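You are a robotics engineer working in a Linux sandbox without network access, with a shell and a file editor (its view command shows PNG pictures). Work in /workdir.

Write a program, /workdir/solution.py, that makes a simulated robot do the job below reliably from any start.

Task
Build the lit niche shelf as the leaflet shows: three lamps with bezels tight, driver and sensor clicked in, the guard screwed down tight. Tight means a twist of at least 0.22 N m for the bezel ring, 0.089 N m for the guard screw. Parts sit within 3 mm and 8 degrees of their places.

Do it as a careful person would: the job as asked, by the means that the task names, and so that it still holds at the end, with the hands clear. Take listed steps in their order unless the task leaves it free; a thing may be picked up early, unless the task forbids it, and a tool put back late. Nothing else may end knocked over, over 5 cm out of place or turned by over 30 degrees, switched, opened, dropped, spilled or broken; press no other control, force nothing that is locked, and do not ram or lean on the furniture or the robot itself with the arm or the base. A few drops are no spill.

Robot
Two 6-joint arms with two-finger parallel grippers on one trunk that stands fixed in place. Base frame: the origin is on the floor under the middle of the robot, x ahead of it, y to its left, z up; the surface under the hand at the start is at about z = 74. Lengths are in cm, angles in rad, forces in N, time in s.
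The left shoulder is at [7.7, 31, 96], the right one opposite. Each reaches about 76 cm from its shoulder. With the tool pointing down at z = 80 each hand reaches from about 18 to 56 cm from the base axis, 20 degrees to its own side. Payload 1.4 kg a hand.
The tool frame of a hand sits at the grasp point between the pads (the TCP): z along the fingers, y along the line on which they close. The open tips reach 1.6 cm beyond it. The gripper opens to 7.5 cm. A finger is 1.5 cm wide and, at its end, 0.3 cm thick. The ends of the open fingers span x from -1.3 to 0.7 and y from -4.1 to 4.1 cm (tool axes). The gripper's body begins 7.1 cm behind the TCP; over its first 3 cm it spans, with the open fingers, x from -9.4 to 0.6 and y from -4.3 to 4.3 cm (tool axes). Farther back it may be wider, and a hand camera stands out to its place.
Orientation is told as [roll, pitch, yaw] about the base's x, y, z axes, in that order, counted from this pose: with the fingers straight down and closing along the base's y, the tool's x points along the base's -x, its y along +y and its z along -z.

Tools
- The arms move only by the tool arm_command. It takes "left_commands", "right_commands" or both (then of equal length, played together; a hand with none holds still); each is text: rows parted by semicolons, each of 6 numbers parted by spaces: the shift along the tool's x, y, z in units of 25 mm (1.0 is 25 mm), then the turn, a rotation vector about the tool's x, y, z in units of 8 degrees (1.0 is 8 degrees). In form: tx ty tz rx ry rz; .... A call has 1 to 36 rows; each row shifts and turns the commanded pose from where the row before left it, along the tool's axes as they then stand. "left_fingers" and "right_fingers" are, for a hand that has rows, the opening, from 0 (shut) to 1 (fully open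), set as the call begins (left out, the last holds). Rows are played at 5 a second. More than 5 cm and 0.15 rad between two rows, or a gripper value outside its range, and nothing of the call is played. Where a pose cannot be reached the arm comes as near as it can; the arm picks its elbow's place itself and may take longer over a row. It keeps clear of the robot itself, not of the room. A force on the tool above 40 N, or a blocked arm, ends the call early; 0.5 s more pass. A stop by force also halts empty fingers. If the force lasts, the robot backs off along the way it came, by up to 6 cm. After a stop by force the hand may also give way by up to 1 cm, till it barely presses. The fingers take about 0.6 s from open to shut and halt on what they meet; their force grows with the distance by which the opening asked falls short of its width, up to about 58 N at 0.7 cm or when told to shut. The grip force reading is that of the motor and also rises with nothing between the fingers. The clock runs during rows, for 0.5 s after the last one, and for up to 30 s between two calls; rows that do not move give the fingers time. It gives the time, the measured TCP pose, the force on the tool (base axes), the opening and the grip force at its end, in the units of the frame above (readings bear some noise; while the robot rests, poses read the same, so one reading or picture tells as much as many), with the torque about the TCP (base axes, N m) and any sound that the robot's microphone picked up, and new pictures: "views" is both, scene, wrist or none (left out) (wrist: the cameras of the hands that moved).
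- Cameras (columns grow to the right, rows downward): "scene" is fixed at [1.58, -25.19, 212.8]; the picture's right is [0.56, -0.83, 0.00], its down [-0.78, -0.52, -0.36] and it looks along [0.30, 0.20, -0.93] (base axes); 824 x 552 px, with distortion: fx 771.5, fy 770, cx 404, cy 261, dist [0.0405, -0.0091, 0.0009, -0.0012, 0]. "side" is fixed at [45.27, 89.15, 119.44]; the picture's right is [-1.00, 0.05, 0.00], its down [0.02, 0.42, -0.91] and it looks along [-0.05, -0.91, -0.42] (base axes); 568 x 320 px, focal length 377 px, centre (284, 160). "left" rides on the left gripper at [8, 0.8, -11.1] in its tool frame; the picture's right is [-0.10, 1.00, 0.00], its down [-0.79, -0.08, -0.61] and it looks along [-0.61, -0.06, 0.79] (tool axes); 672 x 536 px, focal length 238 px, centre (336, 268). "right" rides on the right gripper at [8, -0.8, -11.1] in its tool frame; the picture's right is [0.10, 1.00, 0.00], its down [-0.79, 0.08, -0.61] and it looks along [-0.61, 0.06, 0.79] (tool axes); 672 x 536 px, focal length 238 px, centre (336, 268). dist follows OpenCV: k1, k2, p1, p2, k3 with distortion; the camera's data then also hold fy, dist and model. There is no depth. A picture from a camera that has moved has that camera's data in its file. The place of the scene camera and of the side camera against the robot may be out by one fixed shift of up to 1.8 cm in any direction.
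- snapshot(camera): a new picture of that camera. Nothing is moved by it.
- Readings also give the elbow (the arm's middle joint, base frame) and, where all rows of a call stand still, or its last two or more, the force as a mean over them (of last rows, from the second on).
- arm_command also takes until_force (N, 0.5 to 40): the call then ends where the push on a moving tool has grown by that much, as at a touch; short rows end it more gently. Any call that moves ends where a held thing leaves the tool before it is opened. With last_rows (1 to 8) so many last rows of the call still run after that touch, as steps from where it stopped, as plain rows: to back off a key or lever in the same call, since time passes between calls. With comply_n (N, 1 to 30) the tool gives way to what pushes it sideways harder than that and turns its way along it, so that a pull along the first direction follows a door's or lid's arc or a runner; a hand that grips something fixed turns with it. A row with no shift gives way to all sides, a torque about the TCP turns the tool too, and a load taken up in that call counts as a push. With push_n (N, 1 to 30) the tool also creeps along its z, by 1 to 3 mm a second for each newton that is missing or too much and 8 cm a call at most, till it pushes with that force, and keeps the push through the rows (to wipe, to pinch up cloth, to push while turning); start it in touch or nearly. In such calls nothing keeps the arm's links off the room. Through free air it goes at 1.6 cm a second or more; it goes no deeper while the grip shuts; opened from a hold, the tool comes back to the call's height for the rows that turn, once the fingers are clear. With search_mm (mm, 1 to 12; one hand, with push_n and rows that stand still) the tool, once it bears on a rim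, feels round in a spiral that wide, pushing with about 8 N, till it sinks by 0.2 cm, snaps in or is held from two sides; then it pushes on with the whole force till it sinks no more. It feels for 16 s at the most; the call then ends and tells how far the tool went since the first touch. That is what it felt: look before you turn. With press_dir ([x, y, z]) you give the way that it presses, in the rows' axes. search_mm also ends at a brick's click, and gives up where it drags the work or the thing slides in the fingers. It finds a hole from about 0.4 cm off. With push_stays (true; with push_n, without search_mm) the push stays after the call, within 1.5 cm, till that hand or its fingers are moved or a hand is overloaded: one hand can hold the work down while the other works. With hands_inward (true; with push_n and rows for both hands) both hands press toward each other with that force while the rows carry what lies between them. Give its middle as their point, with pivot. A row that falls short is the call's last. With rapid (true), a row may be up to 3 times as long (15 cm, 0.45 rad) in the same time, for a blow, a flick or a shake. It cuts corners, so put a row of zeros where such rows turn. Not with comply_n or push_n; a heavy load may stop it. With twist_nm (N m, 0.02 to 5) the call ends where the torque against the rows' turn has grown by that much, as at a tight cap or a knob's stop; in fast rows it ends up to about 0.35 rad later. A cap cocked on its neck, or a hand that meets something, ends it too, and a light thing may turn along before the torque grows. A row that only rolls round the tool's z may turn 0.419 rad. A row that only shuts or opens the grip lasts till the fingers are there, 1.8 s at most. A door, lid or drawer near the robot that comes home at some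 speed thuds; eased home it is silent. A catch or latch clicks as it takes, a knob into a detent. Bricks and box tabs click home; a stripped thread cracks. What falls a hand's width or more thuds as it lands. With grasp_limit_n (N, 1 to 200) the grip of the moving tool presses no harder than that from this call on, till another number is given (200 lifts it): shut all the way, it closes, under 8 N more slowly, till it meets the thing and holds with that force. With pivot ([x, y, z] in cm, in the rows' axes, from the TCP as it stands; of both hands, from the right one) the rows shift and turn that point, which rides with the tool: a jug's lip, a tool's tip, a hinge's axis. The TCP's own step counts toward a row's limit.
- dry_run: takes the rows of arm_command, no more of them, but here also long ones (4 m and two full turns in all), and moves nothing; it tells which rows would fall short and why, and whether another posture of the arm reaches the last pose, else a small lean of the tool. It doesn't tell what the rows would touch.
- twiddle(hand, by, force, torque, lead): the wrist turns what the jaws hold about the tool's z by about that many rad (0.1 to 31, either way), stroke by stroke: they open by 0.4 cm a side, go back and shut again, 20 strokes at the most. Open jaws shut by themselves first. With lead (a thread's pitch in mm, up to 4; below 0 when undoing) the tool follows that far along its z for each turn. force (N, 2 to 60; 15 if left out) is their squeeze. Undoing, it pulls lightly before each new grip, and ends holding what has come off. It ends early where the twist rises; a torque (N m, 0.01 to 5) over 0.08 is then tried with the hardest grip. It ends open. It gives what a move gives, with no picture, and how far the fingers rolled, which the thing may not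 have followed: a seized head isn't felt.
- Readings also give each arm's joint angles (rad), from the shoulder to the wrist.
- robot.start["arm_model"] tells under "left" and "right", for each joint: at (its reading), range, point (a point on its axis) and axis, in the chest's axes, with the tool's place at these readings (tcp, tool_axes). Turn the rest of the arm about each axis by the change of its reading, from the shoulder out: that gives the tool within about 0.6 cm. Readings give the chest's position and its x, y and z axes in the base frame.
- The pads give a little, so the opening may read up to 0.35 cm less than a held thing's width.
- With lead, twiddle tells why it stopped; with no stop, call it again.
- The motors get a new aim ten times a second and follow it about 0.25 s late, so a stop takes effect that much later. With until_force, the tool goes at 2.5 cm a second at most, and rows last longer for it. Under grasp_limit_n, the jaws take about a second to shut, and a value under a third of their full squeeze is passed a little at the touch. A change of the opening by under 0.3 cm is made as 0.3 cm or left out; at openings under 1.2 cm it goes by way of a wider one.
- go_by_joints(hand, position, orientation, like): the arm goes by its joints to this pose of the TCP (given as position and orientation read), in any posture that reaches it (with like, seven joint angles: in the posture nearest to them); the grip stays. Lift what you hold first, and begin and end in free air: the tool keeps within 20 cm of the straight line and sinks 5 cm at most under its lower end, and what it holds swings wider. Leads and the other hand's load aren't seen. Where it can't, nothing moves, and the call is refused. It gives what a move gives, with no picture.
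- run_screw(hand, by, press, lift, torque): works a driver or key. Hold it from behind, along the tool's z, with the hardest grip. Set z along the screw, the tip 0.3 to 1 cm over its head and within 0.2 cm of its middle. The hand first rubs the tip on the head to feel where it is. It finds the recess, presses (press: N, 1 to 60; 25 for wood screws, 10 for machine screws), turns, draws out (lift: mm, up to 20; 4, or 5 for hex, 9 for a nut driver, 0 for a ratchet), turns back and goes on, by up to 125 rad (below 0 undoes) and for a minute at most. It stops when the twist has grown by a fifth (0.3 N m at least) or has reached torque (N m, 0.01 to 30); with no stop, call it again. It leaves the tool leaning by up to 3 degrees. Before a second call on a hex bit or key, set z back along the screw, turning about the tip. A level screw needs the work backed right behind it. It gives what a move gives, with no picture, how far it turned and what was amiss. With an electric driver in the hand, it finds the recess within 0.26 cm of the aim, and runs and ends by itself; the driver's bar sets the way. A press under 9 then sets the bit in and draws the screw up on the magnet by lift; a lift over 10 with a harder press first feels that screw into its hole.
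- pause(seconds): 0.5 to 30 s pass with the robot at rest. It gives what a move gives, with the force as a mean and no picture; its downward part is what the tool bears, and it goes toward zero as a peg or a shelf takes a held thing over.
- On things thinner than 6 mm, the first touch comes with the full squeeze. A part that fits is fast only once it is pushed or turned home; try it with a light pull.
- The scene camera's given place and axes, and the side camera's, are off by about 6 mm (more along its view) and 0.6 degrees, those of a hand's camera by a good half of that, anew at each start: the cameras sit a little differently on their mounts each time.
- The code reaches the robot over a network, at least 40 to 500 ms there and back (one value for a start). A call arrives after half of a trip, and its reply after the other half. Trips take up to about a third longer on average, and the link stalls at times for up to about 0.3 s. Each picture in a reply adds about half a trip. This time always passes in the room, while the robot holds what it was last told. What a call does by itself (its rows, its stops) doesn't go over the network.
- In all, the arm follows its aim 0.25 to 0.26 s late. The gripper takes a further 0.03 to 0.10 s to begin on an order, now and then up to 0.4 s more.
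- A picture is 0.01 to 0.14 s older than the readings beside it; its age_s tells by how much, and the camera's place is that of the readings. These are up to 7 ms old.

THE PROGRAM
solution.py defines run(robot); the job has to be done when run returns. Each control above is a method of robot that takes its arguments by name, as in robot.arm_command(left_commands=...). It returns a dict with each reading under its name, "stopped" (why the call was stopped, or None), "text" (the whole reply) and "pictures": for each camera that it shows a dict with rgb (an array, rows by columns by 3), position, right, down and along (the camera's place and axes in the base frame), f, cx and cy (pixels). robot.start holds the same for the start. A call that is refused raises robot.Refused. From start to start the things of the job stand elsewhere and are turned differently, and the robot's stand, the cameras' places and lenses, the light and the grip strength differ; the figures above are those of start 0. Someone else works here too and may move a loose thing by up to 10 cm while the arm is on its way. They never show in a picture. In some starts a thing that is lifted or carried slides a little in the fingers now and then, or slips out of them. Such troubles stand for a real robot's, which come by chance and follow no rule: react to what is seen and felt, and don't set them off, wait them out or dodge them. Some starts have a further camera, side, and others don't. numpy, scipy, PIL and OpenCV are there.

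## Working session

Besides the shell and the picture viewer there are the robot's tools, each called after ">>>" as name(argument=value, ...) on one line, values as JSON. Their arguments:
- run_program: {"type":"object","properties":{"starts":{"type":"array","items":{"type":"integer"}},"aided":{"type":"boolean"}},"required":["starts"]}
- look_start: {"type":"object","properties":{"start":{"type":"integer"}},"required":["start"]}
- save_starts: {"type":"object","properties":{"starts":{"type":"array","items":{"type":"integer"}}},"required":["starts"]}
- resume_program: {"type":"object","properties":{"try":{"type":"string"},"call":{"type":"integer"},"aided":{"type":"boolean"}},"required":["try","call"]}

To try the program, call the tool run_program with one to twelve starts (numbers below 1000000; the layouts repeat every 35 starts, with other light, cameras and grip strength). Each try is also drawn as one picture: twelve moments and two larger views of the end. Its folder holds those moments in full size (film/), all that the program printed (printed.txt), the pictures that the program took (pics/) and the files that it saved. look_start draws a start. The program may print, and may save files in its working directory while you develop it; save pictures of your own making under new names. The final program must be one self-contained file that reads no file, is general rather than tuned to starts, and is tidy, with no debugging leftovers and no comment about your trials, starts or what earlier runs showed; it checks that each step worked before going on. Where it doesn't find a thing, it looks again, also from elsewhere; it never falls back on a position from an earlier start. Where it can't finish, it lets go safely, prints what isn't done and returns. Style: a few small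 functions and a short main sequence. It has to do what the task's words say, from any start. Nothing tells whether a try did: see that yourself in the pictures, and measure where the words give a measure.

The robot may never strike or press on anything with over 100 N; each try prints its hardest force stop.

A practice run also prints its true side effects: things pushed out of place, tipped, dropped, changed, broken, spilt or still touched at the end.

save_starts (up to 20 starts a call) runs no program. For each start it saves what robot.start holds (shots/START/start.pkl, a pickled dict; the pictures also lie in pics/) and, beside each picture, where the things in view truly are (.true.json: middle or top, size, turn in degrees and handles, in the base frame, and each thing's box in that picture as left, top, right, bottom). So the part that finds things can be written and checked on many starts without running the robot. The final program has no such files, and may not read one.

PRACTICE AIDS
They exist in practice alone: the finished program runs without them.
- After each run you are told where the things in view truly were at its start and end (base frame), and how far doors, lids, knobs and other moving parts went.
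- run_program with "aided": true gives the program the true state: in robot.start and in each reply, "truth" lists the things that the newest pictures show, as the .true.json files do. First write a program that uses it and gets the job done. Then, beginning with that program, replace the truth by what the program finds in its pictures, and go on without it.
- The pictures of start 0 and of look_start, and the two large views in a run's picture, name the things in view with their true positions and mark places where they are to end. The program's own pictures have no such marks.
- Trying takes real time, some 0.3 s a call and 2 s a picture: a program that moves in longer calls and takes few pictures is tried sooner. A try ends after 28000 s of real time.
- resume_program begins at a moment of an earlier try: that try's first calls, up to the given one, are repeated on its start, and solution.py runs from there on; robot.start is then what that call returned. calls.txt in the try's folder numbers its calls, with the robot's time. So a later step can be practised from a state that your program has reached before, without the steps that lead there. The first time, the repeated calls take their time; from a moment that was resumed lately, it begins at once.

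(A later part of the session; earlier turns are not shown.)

```bash
cd /workdir && cat src/a_geom.py src/b_vision.py
```

```text
from contextlib import suppress
from copy import copy
from dataclasses import dataclass, field

import cv2
import numpy as np
from scipy.linalg import block_diag
from scipy.spatial.transform import Rotation

TABLE = 74.0
X, Y, Z = np.eye(3)
PI = np.pi


class Trouble(Exception):
    """A step did not work out."""


class Unreachable(Trouble):
    """No hand can get there."""


class Stopped(Trouble):
    """A move ended early."""


MISHAPS = (Trouble, ValueError, IndexError, cv2.error)  # the last three come of pictures that show nothing useful


# ---------------------------------------------------------------- poses (4 x 4, cm and rad)

def move(x=0.0, y=0.0, z=0.0):
    T = np.eye(4)
    T[:3, 3] = x, y, z
    return T


def turn(vector):
    T = np.eye(4)
    T[:3, :3] = cv2.Rodrigues(np.array(vector, float))[0]
    return T


def spin(axis, angle):
    """The turn about an axis for an angle, or the turns for an array of them."""
    K, a = np.pad(np.cross(np.eye(3), axis), (0, 1)), np.asarray(angle)[..., None, None]
    return np.eye(4) + np.sin(a) * K + (1 - np.cos(a)) * (K @ K)


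def inv(T):
    out = np.eye(4)
    out[:3, :3] = T[:3, :3].T
    out[:3, 3] = -T[:3, 3] @ T[:3, :3]
    return out


def step_of(T):
    """Shift and rotation vector of a pose."""
    return np.r_[T[:3, 3], Rotation.from_matrix(T[:3, :3]).as_rotvec()]


def pose_of(step):
    return move(*step[:3]) @ turn(step[3:])


def carry(T, points):
    return np.asarray(points) @ T[:3, :3].T + T[:3, 3]


def carry_all(poses, points):
    return points @ np.swapaxes(poses[..., :3, :3], -1, -2) + poses[..., None, :3, 3]


def between(A, B, t):
    return A @ pose_of(t * step_of(inv(A) @ B))


def raised(T, height):
    return move(z=height) @ T


def swung(T, vector):
    """The pose, turned where it stands by a rotation vector in the base's axes."""
    return move(*T[:3, 3]) @ turn(vector) @ move(*-T[:3, 3]) @ T


def norm(v):
    return np.linalg.norm(v, axis=-1)


def yaw_of(T):
    return np.arctan2(T[1, 0], T[0, 0])


def tilt_of(T):
    return np.arccos(np.clip(T[..., 2, 2], -1, 1))


def wrap(angle):
    return (angle + PI) % (2 * PI) - PI


def span(reach, step):
    n = round(reach / step)
    return np.arange(-n, n + 1) * step


def shifted(T, xs, ys, zs=(0.0,)):
    """The pose, shifted over a grid in the base's axes."""
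    grid = np.stack(np.meshgrid(xs, ys, zs), -1).reshape(-1, 3)
    poses = np.tile(T, (len(grid), 1, 1))
    poses[:, :3, 3] += grid
    return poses


def gap(T, half, points):
    """How far these points lie, seen from above, outside a rectangle round the pose."""
    c, s = np.cos(yaw_of(T)), np.sin(yaw_of(T))
    return norm(np.maximum(abs((points[..., :2] - T[:2, 3]) @ [[c, -s], [s, c]]) - half, 0))


def hand_at(point, yaw, tilt=0.0):
    """The tool at this point, fingers down, turned by `yaw` and then tilted so that its camera sinks."""
    return move(*point) @ turn(yaw * Z) @ turn(-tilt * Y) @ DOWN


# ---------------------------------------------------------------- the arms' kinematics

DOWN = np.diag([-1.0, 1.0, -1.0, 1.0])
SIDES = {"left": 1, "right": -1}
LOW = np.array([-2.58, -1.536, 0.30, -1.536, 0.035, -2.059])
HIGH = np.array([2.58, 2.059, 3.054, 1.536, 3.107, 2.059])
UPPER_ARM, FOREARM, WRIST, HAND = 26.4, np.array([24.5, 0, 6.0]), 7.4, np.array([4.4, 0, 16.63])
# The robot keeps these balls round a hand (middle, radius) out of these boxes round its body (middle, half sides).
HAND_BALLS = np.array([[8.4, 0, -11.3, 2], [-4.1, 0, -6.5, 7.2], [-2.2, 0, -1.7, 5]])
BODY_BOXES = np.array([[[1, 0, 72.3], [15, 44.5, 12.3]], [[6.1, 30, 98.7], [5.1, 3.7, 7.8]], [[-5.4, 0, 100], [8.6, 19, 30]]])


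def links(q, sign):
    """The frames of the six joints, then that of the tool."""
    q = np.moveaxis(q, -1, 0)
    out = [move(6, 30 * sign, 96) @ spin(Z, -sign * q[0])]
    out.append(out[-1] @ move(2) @ spin(Y, q[1]))
    out.append(out[-1] @ move(z=UPPER_ARM) @ spin(Y, q[2] - PI / 2))
    out.append(out[-1] @ move(*FOREARM) @ spin(Y, q[3] - PI / 2))
    out.append(out[-1] @ move(z=-WRIST) @ spin(X, sign * (q[4] - PI / 2)))
    out.append(out[-1] @ spin(Z, sign * q[5]))
    return out + [out[-1] @ DOWN @ move(*HAND)]


def forward(q, sign):
    return links(q, sign)[-1]


def inverse(T, sign):
    """Joint angles for a pose or a stack of poses; the elbow's angle is negative where it is too far."""
    wrist = T[..., :3, 3] - T[..., :3, :3] @ HAND - [6, 30 * sign, 96]
    swing = np.arctan2(wrist[..., 1], wrist[..., 0])
    R = T[..., :3, :3] * [-1, 1, -1]
    c, s = np.cos(swing)[..., None], np.sin(swing)[..., None]
    ahead, across = c * R[..., 0, :] + s * R[..., 1, :], c * R[..., 1, :] - s * R[..., 0, :]
    pitch = np.arctan2(ahead[..., 2], R[..., 2, 2])
    lean = -np.arcsin(np.clip(across[..., 2], -1, 1))
    roll = np.arctan2(across[..., 0], across[..., 1])
    x = norm(wrist[..., :2]) - 2 + WRIST * np.sin(pitch)
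    z = wrist[..., 2] + WRIST * np.cos(pitch)
    a, b = UPPER_ARM, norm(FOREARM)
    cosine = (x * x + z * z - a * a - b * b) / (2 * a * b)
    bend = np.arccos(np.clip(cosine, -1, 1))
    shoulder = np.arctan2(x, z) - np.arctan2(b * np.sin(bend), a + b * np.cos(bend))
    elbow = np.where(cosine > 1, -cosine, bend + np.arctan2(FOREARM[2], FOREARM[0]))
    return np.stack([-sign * swing, shoulder, elbow, pitch - shoulder - elbow + PI, PI / 2 + sign * lean,
                     sign * roll], -1)


def jacobian(q, sign):
    """How the tool shifts (m) and turns for each joint, in the base's axes."""
    *joints, tool = links(q, sign)
    axes = [-sign * Z, Y, Y, Y, sign * X, sign * Z]
    axes = np.array([F[:3, :3] @ a for F, a in zip(joints, axes)])
    return np.r_[np.cross(axes, [(tool - F)[:3, 3] / 100 for F in joints]).T, axes.T]


def body_clearance(poses):
    balls = carry_all(poses, HAND_BALLS[:, :3])
    balls[..., 1] = abs(balls[..., 1])
    outside = np.maximum(abs(balls[..., None, :] - BODY_BOXES[:, 0]) - BODY_BOXES[:, 1], 0)
    return (norm(outside).min(-1) - HAND_BALLS[:, 3]).min(-1)


# ---------------------------------------------------------------- pictures and edge models

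class View:
    """A picture with the pose of its camera and a mask of what the gripper leaves free."""

    def __init__(self, picture, pose=None):
        self.rgb = picture["rgb"]
        self.image = cv2.GaussianBlur(self.rgb.astype(np.float32), (0, 0), 0.6)
        self.free = np.ones(self.rgb.shape[:2], np.float32)
        self.focal = np.array([picture["f"], picture.get("fy", picture["f"])])
        self.centre = np.array([picture["cx"], picture["cy"]]) - 0.5
        self.dist = picture.get("dist")
        if pose is None:
            pose = move(*picture["position"])
            axes = np.array([picture["right"], picture["down"], picture["along"]]).T
            pose[:3, :3] = Rotation.from_matrix(axes).as_matrix()
        self.pose = pose

    @property
    def eye(self):
        return self.pose[:3, 3]

    def project(self, points):
        local = (points - self.eye) @ self.pose[:3, :3]
        u = local[..., :2] / np.maximum(local[..., 2:], 0.01)
        if self.dist is not None:
            k1, k2, p1, p2, k3 = self.dist
            x, y = u[..., 0], u[..., 1]
            r = x * x + y * y
            g = 1 + r * (k1 + r * (k2 + r * k3))
            u = np.stack([x * g + 2 * p1 * x * y + p2 * (r + 2 * x * x),
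                          y * g + p1 * (r + 2 * y * y) + 2 * p2 * x * y], -1)
        return u * self.focal + self.centre

    def hide(self, points, margin=2):
        """Mask the outline of these points."""
        hull = cv2.convexHull(np.clip(self.project(points), -3000, 3000).round().astype(np.int32))
        cv2.fillConvexPoly(self.free, hull, 0)
        cv2.polylines(self.free, [hull], True, 0, 2 * margin + 1)


def sample(image, pixels):
    """The image at these places; zero outside it."""
    flat = np.asarray(pixels, np.float32).reshape(-1, 2)
    padded = np.r_[flat, np.zeros((-len(flat) % 512, 2), np.float32)].reshape(-1, 512, 2)
    out = cv2.remap(image, padded, None, cv2.INTER_LINEAR).reshape((-1,) + image.shape[2:])
    return out[:len(flat)].reshape(pixels.shape[:-1] + image.shape[2:])


# An edge model has a row for each point: place, direction along the edge, direction across it,
# and the mix of red, green and blue that rises in that direction.
LIGHTER = np.array([0.6, 0.4, 0.0])
BLUER = np.array([0.0, 0.0, 1.0])
PALER = np.array([-1.15, 0.75, 0.75])


def arc(centre, radius, rises, n=32, start=0.0, end=2 * PI):
    a = start + (np.arange(n) + 0.5) / n * (end - start)
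    out = np.c_[np.cos(a), np.sin(a), 0 * a]
    return np.c_[centre + radius * out, np.cross(Z, out), out, np.tile(rises, (n, 1))]


def line(a, b, across, rises, step=0.5):
    a, b = np.array(a, float), np.array(b, float)
    n = max(1, round(norm(b - a) / step))
    t = (np.arange(n)[:, None] + 0.5) / n
    return np.c_[a + t * (b - a), np.tile(np.r_[(b - a) / norm(b - a), across, rises], (n, 1))]


def rectangle(centre, x, y, rises, step=0.5, corner=0.15):
    c = np.array(centre, float)
    sides = [line(c + s * x * X - (y - corner) * Y, c + s * x * X + (y - corner) * Y, s * X, rises, step) for s in (-1, 1)]
    sides += [line(c + s * y * Y - (x - corner) * X, c + s * y * Y + (x - corner) * X, s * Y, rises, step) for s in (-1, 1)]
    return np.vstack(sides)


def drum(eye, radius, top, bottom, rises, n=36):
    """The outline of a cylinder about z, seen from `eye`."""
    facing = np.arctan2(eye[1], eye[0])
    half = np.arccos(min(1, radius / (norm(eye[:2]) + 1e-9)))
    rows = []
    for z, seen in ((top, eye[2] > top), (bottom, eye[2] < bottom)):
        a, b = (half, 2 * PI - half) if seen else (-half, half)
        rows.append(arc(z * Z, radius, rises, round(n * (b - a) / 2 / PI), facing + a, facing + b))
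    if half > 0.5:
        for a in (facing - half, facing + half):
            out = np.array([np.cos(a), np.sin(a), 0])
            rows.append(line(radius * out + top * Z, radius * out + bottom * Z, out, rises, 2 * PI * radius / n))
    return np.vstack(rows)


def placed(T, edges):
    return np.c_[carry(T, edges[:, :3]), edges[:, 3:6] @ T[:3, :3].T, edges[:, 6:9] @ T[:3, :3].T, edges[:, 9:]]


def unhidden(edges, eye, T, half, radius, height=3.0):
    """The edge points that a prism with its top at `T` leaves in sight."""
    points = carry(inv(T), edges[:, :3])
    ways = carry(inv(T), eye) - points
    rays = points + np.geomspace(0.1, 5, 20)[:, None, None] * ways / norm(ways)[:, None]
    return edges[~((gap(move(), half, rays) < radius) & (abs(rays[..., 2] + height / 2) < height / 2)).any(0)]


def draw_edges(view, edges, poses):
    """Pixel, direction along and direction across for each edge point, at one pose or a stack of poses."""
    R = np.swapaxes(poses[..., :3, :3], -1, -2)
    points = carry_all(poses, edges[:, :3])
    u = view.project(points)
    along = view.project(points + 0.01 * edges[:, 3:6] @ R) - u
    along /= norm(along)[..., None] + 1e-12
    across = along[..., ::-1] * [1, -1]
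    outward = view.project(points + 0.01 * edges[:, 6:9] @ R) - u
    return u, along, across * np.sign((across * outward).sum(-1, keepdims=True))


def find_edges(view, edges, T, reach):
    """For each edge point the best matching edge within reach: its pixel, its normal and a weight."""
    u, along, across = draw_edges(view, edges, T)
    s = np.arange(-reach - 1, reach + 1.01, 0.5)
    strip = u[:, None] + s[:, None] * across[:, None]
    colours = sum(sample(view.image, strip + k * along[:, None]) for k in (-1, 0, 1)) / 3
    level = (colours * edges[:, None, 9:]).sum(-1)
    rise = level[:, 2:] - level[:, :-2]
    before, at, after, s = rise[:, :-2], rise[:, 1:-1], rise[:, 2:], s[2:-2]
    peaks = at * (at >= before) * (at >= after) * (sample(view.free, strip[:, 2:-2]) > 0.9)
    best = np.arange(len(u)), np.argmax(peaks * np.exp(-0.5 * (s / reach) ** 2), 1)
    offset = s[best[1]] + 0.25 * (before - after)[best] / np.minimum((before - 2 * at + after)[best], -1e-6)
    seen = (sample(view.free, u) > 0.9) & (sample(view.free, u + 3 * across) + sample(view.free, u - 3 * across) > 0.9)
    weight = np.minimum(peaks[best] / 15, 1) * (peaks[best] > 2.5) * seen
    return u + np.where(weight > 0, offset, 0)[:, None] * across, across, weight, seen


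class Fit:
    """The pose at which a model's edges follow those of the picture, and how well they do.

    `model` gives the edges for a place of the eye in its own frame. The pose is held to `guess` within `spread`
    (shifts and turns along `axes`, else along the guess's own axes). Light areas may glare by a part of a pixel,
    and the model's size may be off by the share `scale`.
    """

    def __init__(self, view, model, guess, spread, reaches=(5, 3, 2, 2), start=None, axes=None, scale=1e-4):
        T, flaws, turned = (guess if start is None else start), np.zeros(2), np.eye(8)
        if axes is not None:
            turned[:6, :6] = np.kron(np.eye(2), axes[:3, :3].T @ guess[:3, :3])
        prior = turned.T @ np.diag(1 / np.r_[spread, 0.15, scale] ** 2) @ turned
        for reach in reaches:
            edges = model(carry(inv(T), view.eye))
            found, across, weight, seen = find_edges(view, edges, T, reach)
            for k in range(3):
                rows = self.misses(view, edges, found, across, T)
                J, miss = rows[:, :8], rows[:, 8] - rows[:, 6:8] @ flaws
                w = weight / (1 + (miss / max(0.45, reach / (1.5 + 1.5 * k))) ** 2) ** 2 / 0.5 ** 2
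                back = np.r_[step_of(inv(T) @ guess), -flaws]
                change = np.linalg.solve(J.T @ (J * w[:, None]) + prior, J.T @ (w * miss) + prior @ back)
                T, flaws = T @ pose_of(change[:6]), flaws + change[6:]
        self.pose = T
        self.count = int(((weight > 0) & (abs(miss) < 0.8)).sum())
        self.share = self.count / max(seen.sum(), 1)
        self.score = (weight * np.exp(-(miss / 0.8) ** 2)).sum()

    @staticmethod
    def misses(view, edges, found, across, T):
        """For each edge point: how its miss depends on the pose, the glare and the size; then the miss."""
        points = carry(T, edges[:, :3])
        u = view.project(points)
        slope = np.stack([((view.project(points + 1e-3 * a) - u) * across).sum(1) * 1e3 for a in T[:3, :3].T], 1)
        return np.c_[slope, np.cross(edges[:, :3], slope), np.sign(edges[:, 9:].sum(1)), (slope * edges[:, :3]).sum(1),
                     ((found - u) * across).sum(1)]


def edge_scores(view, edges, poses, blur=1.5):
    """How well the picture's edges follow the model at each of these poses."""
    u, _, across = draw_edges(view, edges, poses)
    image = cv2.GaussianBlur(view.image, (0, 0), blur)
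    ahead, behind = u + blur * across, u - blur * across
    rise = ((sample(image, ahead) - sample(image, behind)) * edges[:, 9:]).sum(-1)
    free = np.minimum(sample(view.free, ahead), sample(view.free, behind)) > 0.9
    return (np.tanh(rise / 20) * free).sum(-1)
```

```bash
cd /workdir && cat src/c_models.py src/d_arm.py
```

```text
# ---------------------------------------------------------------- shapes of the gripper and the shelf

CAMERA = {"left": pose_of([8.04, 0.785, -11.13, -0.496, -0.548, 1.601]),
          "right": pose_of([8.04, -0.785, -11.13, -0.533, -0.484, 1.415])}
FINGER_INSIDE = np.array([[0.45, 0.02, 1.55], [-0.55, 0.02, 1.51], [-0.87, 0.02, 1.27], [-1.11, 0.02, 0.92],
                          [-1.61, 0.03, 0.33], [-2.13, 0.04, -0.24], [-2.9, 0.09, -1.08], [-3.66, 0.15, -1.89],
                          [-4.43, 0.2, -2.74]])
FINGER_OUTSIDE = np.array([[0.52, 0.3, 1.34], [0.52, 0.43, 0.69], [0.53, 0.55, 0.0], [0.55, 0.69, -0.81],
                           [0.55, 0.83, -1.39], [0.58, 1.04, -1.93], [0.59, 1.43, -2.86], [0.58, 1.93, -4.04],
                           [0.55, 2.24, -4.71], [0.47, 2.5, -5.41]])
FINGER_ROOT = np.array([[0.5, 2.6, -7.0], [0.5, 0.3, -7.0], [-7.0, 0.3, -5.5]])


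def on_finger(points, width, sign):
    return (np.asarray(points) + width / 2 * Y) * [1, sign, 1]


def hand_points(width):
    """Points on the fingers, the gripper's body and its camera."""
    sides = ((1.55, -0.55, 0.3), (1.0, -1.05, 0.4), (0.2, -1.7, 0.55), (-1.1, -2.9, 0.8), (-2.0, -3.7, 1.1),
             (-2.8, -4.4, 1.4), (-4.1, -5.7, 2.0), (-5.5, -7, 2.5))
    finger = [p for z, x, y in sides for p in ([0.53, y, z], [x, 0.25, z], [0.53, 0, z])]
    finger += [[x, y, -5.3] for x in (-9.4, -8.2) for y in (0, 1.3, 2.6)]
    body = [[x, y, -7.1] for x in (-9.4, -4.4, 0.6) for y in (-4.3, 0, 4.3)]
    camera = [[x, y, z] for x, z in ((10.8, -12.1), (9.1, -10.2), (6.6, -10.2)) for y in (-2.2, 0, 2.2)]
    return np.vstack([on_finger(finger, width, 1), on_finger(finger, width, -1), body, camera])


def fingertips():
    """Points close together on the ends of the shut fingers."""
    outlines = [np.r_[on_finger(FINGER_INSIDE[:7] + 0.25 * Y, 0, sign)[::-1], on_finger(FINGER_OUTSIDE[:6], 0, sign)] for sign in (-1, 1)]
    return np.vstack([np.linspace(a, b, 5) for outline in outlines for a, b in zip(outline, outline[1:])])


def finger_edges(width):
    rows = []
    for sign in (-1, 1):
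        for outline, across in ((FINGER_INSIDE, -Y), (FINGER_OUTSIDE, Y)):
            p = on_finger(outline, width, sign)
            rows += [line(a, b, sign * across, LIGHTER, 0.2) for a, b in zip(p, p[1:])]
        rows.append(line(*on_finger([[0.51, 0.05, 1.55], [0.51, 0.25, 1.55]], width, sign), X + Z, LIGHTER, 0.07))
    return np.vstack(rows)


LAMPS = [np.array([x, -4.2, 0]) for x in (-9.6, 0, 9.6)]
KEY = np.array([0, 3.7, 0])
POCKET = np.array([-3.2, 4.8, 0])
SCREW_HOLES = [POCKET + 7.3 * s * X for s in (-1, 1)]
SENSOR_HOLE = np.array([10.8, 4.8, 0])
SHELF_TOP = TABLE + 2.8


def shelf_edges():
    rows = [arc(c, 2.635, LIGHTER) for c in LAMPS] + [arc(c + KEY, 0.315, LIGHTER, 8) for c in LAMPS]
    rows += [arc(c, 0.21, LIGHTER, 8) for c in SCREW_HOLES] + [arc(SENSOR_HOLE, 0.81, LIGHTER, 16)]
    rows += [rectangle(POCKET, 5.535, 1.84, LIGHTER), rectangle([0, 0, 0], 15, 8.5, BLUER - 0.7 * X, 1.0, 0.5)]
    for s in (-1, 1):
        h = 0.155 * s
        rows += [line([a, 1.5 + h, 0], [b, 1.5 + h, 0], s * Y, -BLUER) for a, b in ((-9.2, -0.5), (0.5, 9.1))]
        rows += [line([x + h, a, 0], [x + h, b, 0], s * X, -BLUER, 0.3) for x, a, b in
                 ((-9.6, 0.1, 1.2), (0, 0.1, 1.2), (0, 1.8, 2.8), (9.6, 0.1, 1.2), (10.8, 1.8, 3.7))]
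    return np.vstack(rows)


SHELF_EDGES = shelf_edges()


# ---------------------------------------------------------------- shapes of the parts; each has its top at z = 0

def housing_edges(eye):
    tab = [line([0.6 * s, 3.0, -1], [0.6 * s, 4.1, -1], s * X, -PALER, 0.14) for s in (-1, 1)]
    tab.append(line([-0.45, 4.2, -1], [0.45, 4.2, -1], Y, -PALER, 0.14))
    flange = arc([0, 0, -1], 2.88, -PALER, 48, PI / 2 + 0.25, 2.5 * PI - 0.25)
    return np.vstack([arc([0, 0, 0], 2.115, LIGHTER, 44), unhidden(np.vstack([flange] + tab), eye, move(), 0, 2.6)])


def module_edges(eye):
    marks = [rectangle([1.412 * s, 0, 0.01], 0.3, 0.11, LIGHTER, 0.12, 0.05) for s in (-1, 1)]
    return np.vstack([arc([0, 0, 0], 2.092, -PALER, 44), arc([0, 0, 0.03], 0.875, BLUER, 24)] + marks)


def diffuser_edges(eye):
    return arc([0, 0, 0], 2.41, -PALER, 64)


def bezel_edges(eye):
    facing = np.arctan2(eye[1], eye[0])
    return np.vstack([drum(eye, 2.815, 0, -2.28, LIGHTER, 60), arc([0, 0, 0], 2.03, -LIGHTER, 16, facing - 1, facing + 1)])


def sensor_edges(eye):
    if eye[2] > 0:
        return np.vstack([arc([0, 0, -0.06], 1.07, -PALER, 28), arc([0, 0, 0.02], 0.375, -BLUER + X, 20)])
    flange = unhidden(arc([0, 0, -1.0], 1.05, -PALER, 28), eye, move(z=-1.0), 0, 0.85, 1.2)
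    return np.r_[flange, arc([0, 0, -2.2], 0.76, -LIGHTER, 24)]


def driver_edges(eye):
    return np.vstack([rectangle([0, 0, 0], 5.545, 1.82, -PALER), rectangle([3.73, 0, 0], 0.8, 0.4, BLUER, 0.15, 0.08)])


def guard_edges(eye):
    top = rectangle([0, 0, 0], 5.85, 2.12, -PALER)
    top = top[abs(top[:, 1]) > 1.1]
    wall = ((eye - top[:, :3]) * top[:, 6:9]).sum(1) > 2
    foot = placed(move(z=-1.3), top[wall])
    top[wall, 9:], foot[:, 9:] = -LIGHTER, LIGHTER
    rows = [top, foot]
    for s in (-1, 1):
        rows += [line([x + 0.12 * s, -1.1, 0], [x + 0.12 * s, 1.1, 0], s * X, LIGHTER, 0.7) for x in span(4, 0.8)]
        rows += [line([x - 0.05, 1.3 * s, 0], [x + 0.05, 1.3 * s, 0], s * Y, LIGHTER) for x in span(4, 0.8)]
        tab = [line([6.1 * s, y, -1.15], [8.1 * s, y, -1.15], y / 0.95 * Y, -PALER, 0.3) for y in (-0.95, 0.95)]
        tab.append(line([8.2 * s, -0.8, -1.15], [8.2 * s, 0.8, -1.15], s * X, -PALER, 0.25))
        rows.append(unhidden(np.vstack(tab), eye, move(), (5.85, 2.15), 0.1))
    return np.vstack(rows)


def head_edges(eye):
    return arc([0, 0, -0.14], 0.39, -LIGHTER, 24)


# Colours as lightness and blueness over the table's wood, then how far each may be off.
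BLACK, METAL, GREY = (-1.0, 0.33, 0.45, 0.17), (0.0, 0.31, 0.45, 0.12), (-0.25, 0.37, 0.25, 0.12)
WHITE, CREAM, YELLOW = (0.36, 0.3, 0.22, 0.12), (0.36, 0.15, 0.16, 0.07), (0.2, -0.85, 0.3, 0.6)
SENSOR_TOP, PALE = (0.3, 0.4, 0.35, 0.3), (0.15, 0.27, 0.45, 0.13)
TABLE_WOOD, SHADED, ORANGE = (-0.05, 0.0, 0.22, 0.12), (-0.4, 0.02, 0.6, 0.17), (-0.15, -0.22, 0.4, 0.14)


@dataclass(eq=False)
class Kind:
    """A kind of part. Seen from above it is a rectangle of half sides `half`, grown by `radius`."""
    name: str
    radius: float
    height: float
    looks: list             # colours, each with the distances from the rectangle between which it shows
    edges: object
    width: float            # between the pads
    depth: float            # how far the fingers reach down its sides
    seats: list = ()        # where its top belongs on the shelf
    entry: float = 0.0      # how far over its seat it meets the rim of its hole
    short: float = 0.0      # how far over its seat it stays till it is pressed or turned home
    ways: int = 0           # in how many turns it fits; 0 for all
    half: tuple = (0, 0)
    handles: tuple = ((0, 0),)
    weight: float = 0.0
    leans: float = 0.0      # how far it may lean where it lies
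    lying: float = 0.0      # its tilt when it lies on its side, if it is apt to
    profile: tuple = ()     # radius and depth of rings round it, unless it is as wide all the way down

    def outline(self):
        a = np.arange(16) * PI / 8 + 0.01
        out = np.c_[np.cos(a), np.sin(a)]
        rings = self.profile or ((self.radius, 0), (self.radius, self.height))
        return np.vstack([np.c_[r * out + np.sign(out) * self.half, 0 * a - depth] for r, depth in rings])

    def resting(self, R, point):
        """The pose in which it rests on a point when it is turned like this."""
        middle = carry(R, -self.height / 2 * Z)
        return move(*point - np.r_[middle[:2], carry(R, self.outline())[:, 2].min()]) @ R

    def on_side(self, n, tilt=None):
        return [turn(a * Z) @ turn((self.lying if tilt is None else tilt) * Y) for a in np.arange(n) * 2 * PI / n]


def over(points, height):
    return [move(*point + height * Z) for point in points]


SHELF = Kind("shelf", 0.5, 2.8, [(ORANGE, 0, 0.3)], lambda eye: SHELF_EDGES, 4.68, 1.0,
             ways=1, half=(14.5, 8), handles=((0.1, 0.7),), weight=8.0)
HOUSING = Kind("lamp housing", 2.9, 2.6, [(BLACK, 0, 1.4), (METAL, 2.2, 2.6)], housing_edges, 4.86, 0.5,
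               over(LAMPS, 1.2), 1.4, ways=1, leans=0.35)
MODULE = Kind("light module", 2.1, 2.4, [(YELLOW, 0, 0.6), (WHITE, 1.2, 1.8)], module_edges, 4.1, 0.75,
              over(LAMPS, 2.1), 1.5, ways=2, leans=0.8)
DIFFUSER = Kind("diffuser", 2.45, 1.2, [(CREAM, 0, 2.2)], diffuser_edges, 4.76, 0.8, over(LAMPS, 2.4), 0.9,
                leans=0.3)
BEZEL = Kind("bezel ring", 2.85, 2.3, [(BLACK, 2.0, 2.7), (SHADED, 3.6, 4.2)], bezel_edges, 5.62, 1.2,
             over(LAMPS, 2.7), 2.0, 0.45, leans=0.3)
SENSOR = Kind("touch sensor", 1.1, 2.2, [(SENSOR_TOP, 0, 0.9), (SHADED, 1.6, 2.1), (SHADED, 1.6, 2.1)], sensor_edges,
              2.1, 0.55, over([SENSOR_HOLE], 1.0), 1.2, 0.25, leans=0.3, lying=1.45,
              profile=((1.1, 0), (1.1, 1.0), (0.76, 2.2)))
DRIVER = Kind("plug-in driver", 0.3, 3.2, [(WHITE, 0, 0.2)], driver_edges, 3.55, 0.8, over([POCKET], 1.0), 2.2, 0.25,
              ways=1, half=(5.2, 1.5), handles=((2.0, 0), (0, 0)), leans=0.4)
GUARD = Kind("driver guard", 0.3, 1.3, [(GREY, 0, 0.2)], guard_edges, 4.25, 0.95, over([POCKET], 1.3), 1.0,
             ways=2, half=(5.55, 1.85), handles=((0, 0), (3, 0), (-3, 0)), leans=0.3)
SCREW = Kind("guard screw", 0.4, 1.75, [], head_edges, 0.8, 0.33, over(SCREW_HOLES, 0.67), 1.25, 1.0, lying=1.39,
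             profile=((0.2, 0), (0.4, 0.14), (0.4, 0.52), (0.2, 0.52), (0.2, 1.6), (0.1, 1.75)))
PARTS = [HOUSING, MODULE, DIFFUSER, BEZEL, SENSOR, DRIVER, GUARD, SCREW]


@dataclass(eq=False)
class Part:
    kind: Kind
    pose: np.ndarray
    sightings: list = field(default_factory=list)   # lines of sight through its top, as pairs of points
    turned: float = 0.0                             # how far it has been screwed in
    fast: bool = False                              # whether it has clicked in or is tight

    @property
    def middle(self):
        return carry(self.pose, -self.kind.height / 2 * Z)

    @property
    def lies(self):
        return abs(self.pose[2, 2]) < 0.6

    def distance(self, points):
        """How far these points lie outside it, seen from above."""
        centre = move(*self.middle) @ turn(yaw_of(self.pose) * Z)
        return np.maximum(gap(centre, self.kind.half, points) - self.kind.radius, 0)


# ---------------------------------------------------------------- one arm

OPEN = 7.5
CLEAR = 81.3
STIFFNESS = np.array([80.0, 80.0, 80.0, 10.0, 10.0, 10.0])
BACKLASH = np.array([1.7, 0, 0, 0, 0, 0.5]) / 1000
RUN_IN = np.outer([4, 4, 3.2, 2.4, 1.8, 1.3, 0.9, 0.6, 0.3, 0], [-6, -10, -12, 10, -8, -6]) / 1000
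MOST_BIAS = np.repeat([0.7, 0.02], 3)
# An arm's errors: the zeros of its six joints, then a shift and a tilt of the whole arm.
USUAL_ERRORS = np.array([0, 0.005, 0, 0, 0, 0, 0, 0, 0.3, 0, -0.012])
ERROR_SPREAD = np.array([0.012, 0.009, 0.009, 0.05, 0.035, 0.05, 3, 3, 3, 0.006, 0.006])


class Arm:
    """An arm with soft joints. `q` are its joints as read, `aim` as commanded, `pose` is where the tool truly is."""

    def __init__(self, robot, side):
        self.robot, self.side, self.sign = robot, side, SIDES[side]
        self.shoulder = np.array([6.0, 30 * self.sign])
        self.mount = CAMERA[side]
        self.set_errors(USUAL_ERRORS)
        self.q, self.play, self.bias = None, np.zeros(6), np.zeros(6)
        self.load = None        # what it holds, as a part whose pose is in the tool's frame
        self.origin = None      # the pose of the tool at which that was taken
        self.weight = 0.0
        self.parked = self.clicked = False
        self.read(robot.start)
        self.aim = self.q

    def set_errors(self, errors):
        middle = move(42, 20 * self.sign, 82)
        self.offset, self.frame = errors[:6], middle @ pose_of(np.r_[errors[6:], 0]) @ inv(middle)

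    def first_doubt(self):
        """The covariance of its errors, which leave the tool within a centimetre or so in front of the robot."""
        sure = np.diag(1 / ERROR_SPREAD ** 2)
        for x, y in ((30, 10), (48, 10), (48, 35), (30, 45)):
            J = 100 * jacobian(inverse(hand_at([x, y * self.sign, 82], 0), self.sign), self.sign)[:3]
            J = np.c_[J, np.eye(3), np.cross([X, Y], [x - 42, (y - 20) * self.sign, 0]).T]
            sure += J.T @ J / 0.7 ** 2
        return np.linalg.inv(sure)

    def read(self, reply):
        tool = move(*reply[self.side + "_position"])
        tool[:3, :3] = Rotation.from_euler("xyz", reply[self.side + "_orientation"]).as_matrix()
        q = inverse(tool @ DOWN, self.sign)
        if self.q is not None:
            self.play = np.clip(self.play + self.q - q, -BACKLASH, BACKLASH)
        self.q, self.reply = q, reply
        self.width, self.squeeze = reply[self.side + "_width"], reply[self.side + "_grasp_force"]

    def slack(self, q):
        """What the true joint angles have over the readings: zero errors and sag."""
        s, e, w, r = np.moveaxis(q[..., 1:5], -1, 0)
        reach = UPPER_ARM * np.sin(s) - FOREARM[0] * np.sin(-s - e) - FOREARM[2] * np.cos(s + e)
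        return self.offset + np.stack([0 * s, 0.00026 * (reach - 33), 0 * s, 0.011 * np.sin(s + e + w),
                                       0.0107 * np.cos(r), 0 * s], -1)

    @property
    def joints(self):
        return self.q + self.slack(self.q) + self.play

    @property
    def pose(self):
        return self.frame @ forward(self.joints, self.sign)

    @property
    def holds(self):
        return self.load is not None and self.width > 0.7 * self.load.kind.width - 0.35

    def margins(self, poses):
        """The angle that each joint has left at these poses, then the hand's room from the body (dm)."""
        q = inverse(inv(self.frame) @ poses, self.sign)
        both = np.array([q - self.slack(q), inverse(poses, self.sign)])
        room = (body_clearance(forward(both[0], self.sign)) - 0.7) / 10
        return np.concatenate([np.minimum(both - LOW, HIGH - both).min(0), room[..., None]], -1)

    def within_reach(self, T, margin=0.13):
        """The pose, shifted as far as is needed to leave elbow and wrist this angle and to clear the body."""
        back = np.r_[self.shoulder - T[:2, 3], 0] / norm(self.shoulder - T[:2, 3])
        while self.margins(T)[2:4].min() < margin and norm(self.shoulder - T[:2, 3]) > 20:
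            T = move(*0.2 * back) @ T
        while self.margins(T)[6] < margin and T[0, 3] < 36:
            T = move(0.2, 0, 0.1) @ T
        return T

    def aim_at(self, T, push=0.0):
        """The joint command that brings the tool to a pose, where it then pushes down with this many N."""
        T = self.within_reach(move(*self.bias[:3]) @ swung(T, self.bias[3:]), 0.02)
        true = inverse(inv(self.frame) @ T, self.sign)
        bend = jacobian(true, self.sign)[2] * (self.weight - push) / STIFFNESS
        return np.clip(true - self.slack(true) + bend, LOW + 0.005, HIGH - 0.005)

    def send(self, aims, width=None, rest=0, **options):
        """Command these joint angles one after the other."""
        rows = []
        for aim in aims:
            n = int(abs(aim - self.aim).max() / 0.25) + 1
            while True:
                poses = [forward(q, self.sign) for q in np.linspace(self.aim, aim, n + 1)]
                steps = np.array([step_of(inv(a) @ b) for a, b in zip(poses, poses[1:])])
                excess = max(norm(steps[:, :3]).max() / 4, norm(steps[:, 3:]).max() / 0.14)
                if excess <= 1:
                    break
                n = int(n * excess) + 1
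            rows += list(steps)
            self.aim = aim
        self.run_rows(rows + [np.zeros(6)] * rest, width, **options)

    def call(self, control, **arguments):
        try:
            self.read(control(**arguments))
        except self.robot.Refused as refusal:
            self.aim = self.q
            raise Stopped(f"a move of the {self.side} arm was refused") from refusal

    def run_rows(self, rows, width=None, **options):
        self.parked = False
        if width is not None:
            options[self.side + "_fingers"] = float(np.clip(width / OPEN, 0, 1))
        rows = [" ".join(f"{v:.6f}" for v in row / np.repeat([2.5, np.radians(8)], 3)) for row in rows]
        for first in range(0, len(rows), 36):
            self.call(self.robot.arm_command, **{self.side + "_commands": ";".join(rows[first:first + 36])}, **options)
            trace("send", self)
            self.clicked |= "snap" in self.reply["text"] or "click" in self.reply["text"]
            if self.reply["stopped"] or "out of reach" in self.reply["text"]:
                self.aim = self.q
                raise Stopped(f"the {self.side} arm was stopped: {self.reply['stopped'] or 'out of reach'}")

    def straight(self, goal, step=2.0, **options):
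        here = self.pose
        whole = step_of(inv(here) @ goal)
        n = int(max(norm(whole[:3]) / step, norm(whole[3:]) / 0.1)) + 1
        self.send([self.aim_at(between(here, goal, t)) for t in np.arange(1, n + 1) / n], **options)

    def aloft(self, T):
        """The pose, raised till the hand and its load clear all that stands on the table."""
        points = hand_points(self.width)
        if self.load:
            points = np.r_[points, carry(self.load.pose, self.load.kind.outline())]
        return self.within_reach(raised(T, max(0, CLEAR - carry(T, points)[:, 2].min())))

    def travel(self, goal, **options):
        """Go up, across and down."""
        if self.margins(self.within_reach(goal, 0.02)).min() < -0.06:
            raise Unreachable(f"the {self.side} arm can't reach where it should go")
        here = self.pose
        whole = step_of(inv(here) @ goal)
        if norm(whole[3:]) < 0.1 and norm((goal - here)[:2, 3]) < 2.5 and goal[2, 3] > here[2, 3] - 1:
            return self.straight(goal, **options)
        ends = [inverse(self.aloft(T), self.sign) for T in (here, goal)]
        path = [self.aloft(forward(q, self.sign)) for q in np.linspace(*ends, int(abs(ends[1] - ends[0]).max() / 0.11) + 2)]
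        path = [path[0]] * int(path[0][2, 3] > here[2, 3] + 1) + path + [path[-1]] * int(path[-1][2, 3] > goal[2, 3] + 1)
        self.bias = self.bias / 2
        self.send([self.aim_at(T) for T in path + [goal]], **options)

    def lower(self, goal, last=0.0):
        """Come down on a pose, the last cm in a straight line; gives the tool's miss.

        All joints run in the same way each time, so that their friction always holds them back alike.
        """
        top, here = raised(goal, last), self.pose
        path = [self.aim_at(raised(here, top[2, 3] + 1 - here[2, 3]))] * int(here[2, 3] < top[2, 3] - 0.3)
        path += list(np.clip(self.aim_at(top) + RUN_IN, LOW + 0.005, HIGH - 0.005))
        path += [self.aim_at(raised(goal, z)) for z in np.linspace(last, 0, int(np.ceil(last / 0.3)) + 1)[1:]]
        self.send(path, rest=1)
        pose = self.pose
        return np.r_[(pose - goal)[:3, 3], goal[:3, :3] @ step_of(inv(goal) @ pose)[3:]]

    def rehearse(self, goal, within=0.07, tries=3):
        """Come down in free air, to learn by how much the tool misses."""
        for k in range(tries):
            miss = self.lower(goal)
            trace("rehearse", miss * [10, 10, 10, 57, 57, 57])
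            good = norm(miss[:3] * [1, 1, 0.4]) < within
            self.bias = np.clip(self.bias - miss * np.repeat([0.85, 0.6], 3) / (1 + 0.7 * k + good), -MOST_BIAS, MOST_BIAS)
            if good:
                break

    def feel(self, T, over):
        """By how much the hand is held up when it comes down on a pose."""
        self.travel(raised(T, over + 1))
        self.rehearse(raised(T, over + 0.4), within=0.12, tries=2)
        return self.lower(raised(T, -0.5), over + 0.9)[2] - 0.5

    def press(self, force, at=None, rest=1, **options):
        self.send([self.aim_at(self.pose if at is None else at, force)], rest=rest, **options)

    def open(self, width):
        self.send([], width=width, rest=2)

    def shut(self, force):
        """Close the fingers gently, then squeeze with this many N."""
        self.send([], width=0, rest=4, grasp_limit_n=min(force, 12))
        for more in (0, 3, -3, 150):
            if self.squeeze > min(0.8 * force, 40) or self.width < 0.3:
                break
            self.send([], width=0, rest=2, grasp_limit_n=min(force + more, 200))

    def jump(self, goal):
        """Go to a pose by the joints, which also makes the commanded pose known again after a stop."""
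        self.bias = np.zeros(6)
        aim = self.aim_at(goal)
        told = forward(aim, self.sign)
        angles = Rotation.from_matrix((told @ DOWN)[:3, :3]).as_euler("xyz")
        self.call(self.robot.go_by_joints, hand=self.side, position=told[:3, 3].tolist(), orientation=angles.tolist())
        self.aim = self.q if self.reply["stopped"] else aim

    def park(self):
        """Go out of the scene camera's way."""
        if not self.parked:
            goal = hand_at([22, 50 * self.sign, 92], 0.8 * self.sign)
            if self.pose[2, 3] < 90:
                self.travel(raised(goal, -1))
            self.jump(goal)
            self.parked = True

    def viewpoint(self, point, swing=0.0, height=6.0):
        """A pose from which the hand's camera sees this point well."""
        way = point[:2] - self.shoulder
        tilt = np.clip((norm(way) - 40) / 36, 0, 0.65)
        return self.within_reach(hand_at(point + height * Z, np.arctan2(way[1], way[0]) + swing, tilt), 0.2)

    def look(self):
        self.send([], rest=1, views="wrist")
        view = View(self.reply["pictures"][self.side], self.pose @ self.mount)
        for sign in (-1, 1):
            for part in (np.r_[FINGER_INSIDE[:6], FINGER_OUTSIDE[:5]],
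                         np.r_[FINGER_INSIDE[4:], FINGER_OUTSIDE[4:], FINGER_ROOT]):
                view.hide(carry(self.pose, on_finger(part, self.width, sign)))
        view.hide(carry(self.pose, [[x, y, -6.2] for x in (0.3, -40) for y in (-7, 7)] + [[6, y, -14] for y in (-7, 7)]))
        return view

    def outline(self):
        """Sets of points whose hulls cover the arm."""
        frames, cube = links(self.joints, self.sign), shifted(move(), *[(-4.5, 4.5)] * 3)[:, :3, 3]
        limbs = [np.r_[frames[a][:3, 3] + cube, frames[b][:3, 3] + cube] for a, b in ((0, 2), (2, 3), (3, 5))]
        return limbs + [carry(self.pose, [[x, y, z] for x, z in ((1, 2), (-10, -6), (11, -10), (0, -18)) for y in (-5.5, 5.5)])]

    def calibrate_camera(self, picture):
        """Find how the camera sits on the hand, from the outline of the fingers."""
        view, edges = View(picture, CAMERA[self.side]), finger_edges(self.width)
        poses = shifted(move(), span(0.9, 0.1), span(0.9, 0.1), span(0.6, 0.3))
        start = poses[np.argmax(edge_scores(view, edges[::2], poses))]
        fit = Fit(view, lambda eye: edges, move(), [0.3] * 3 + [0.005] * 3, (5, 3, 2, 2, 2), start)
        trace("camera", self.side, fit.share, step_of(fit.pose))
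        if fit.share > 0.75:
            self.mount = inv(fit.pose) @ CAMERA[self.side]
        return fit.share > 0.75
```

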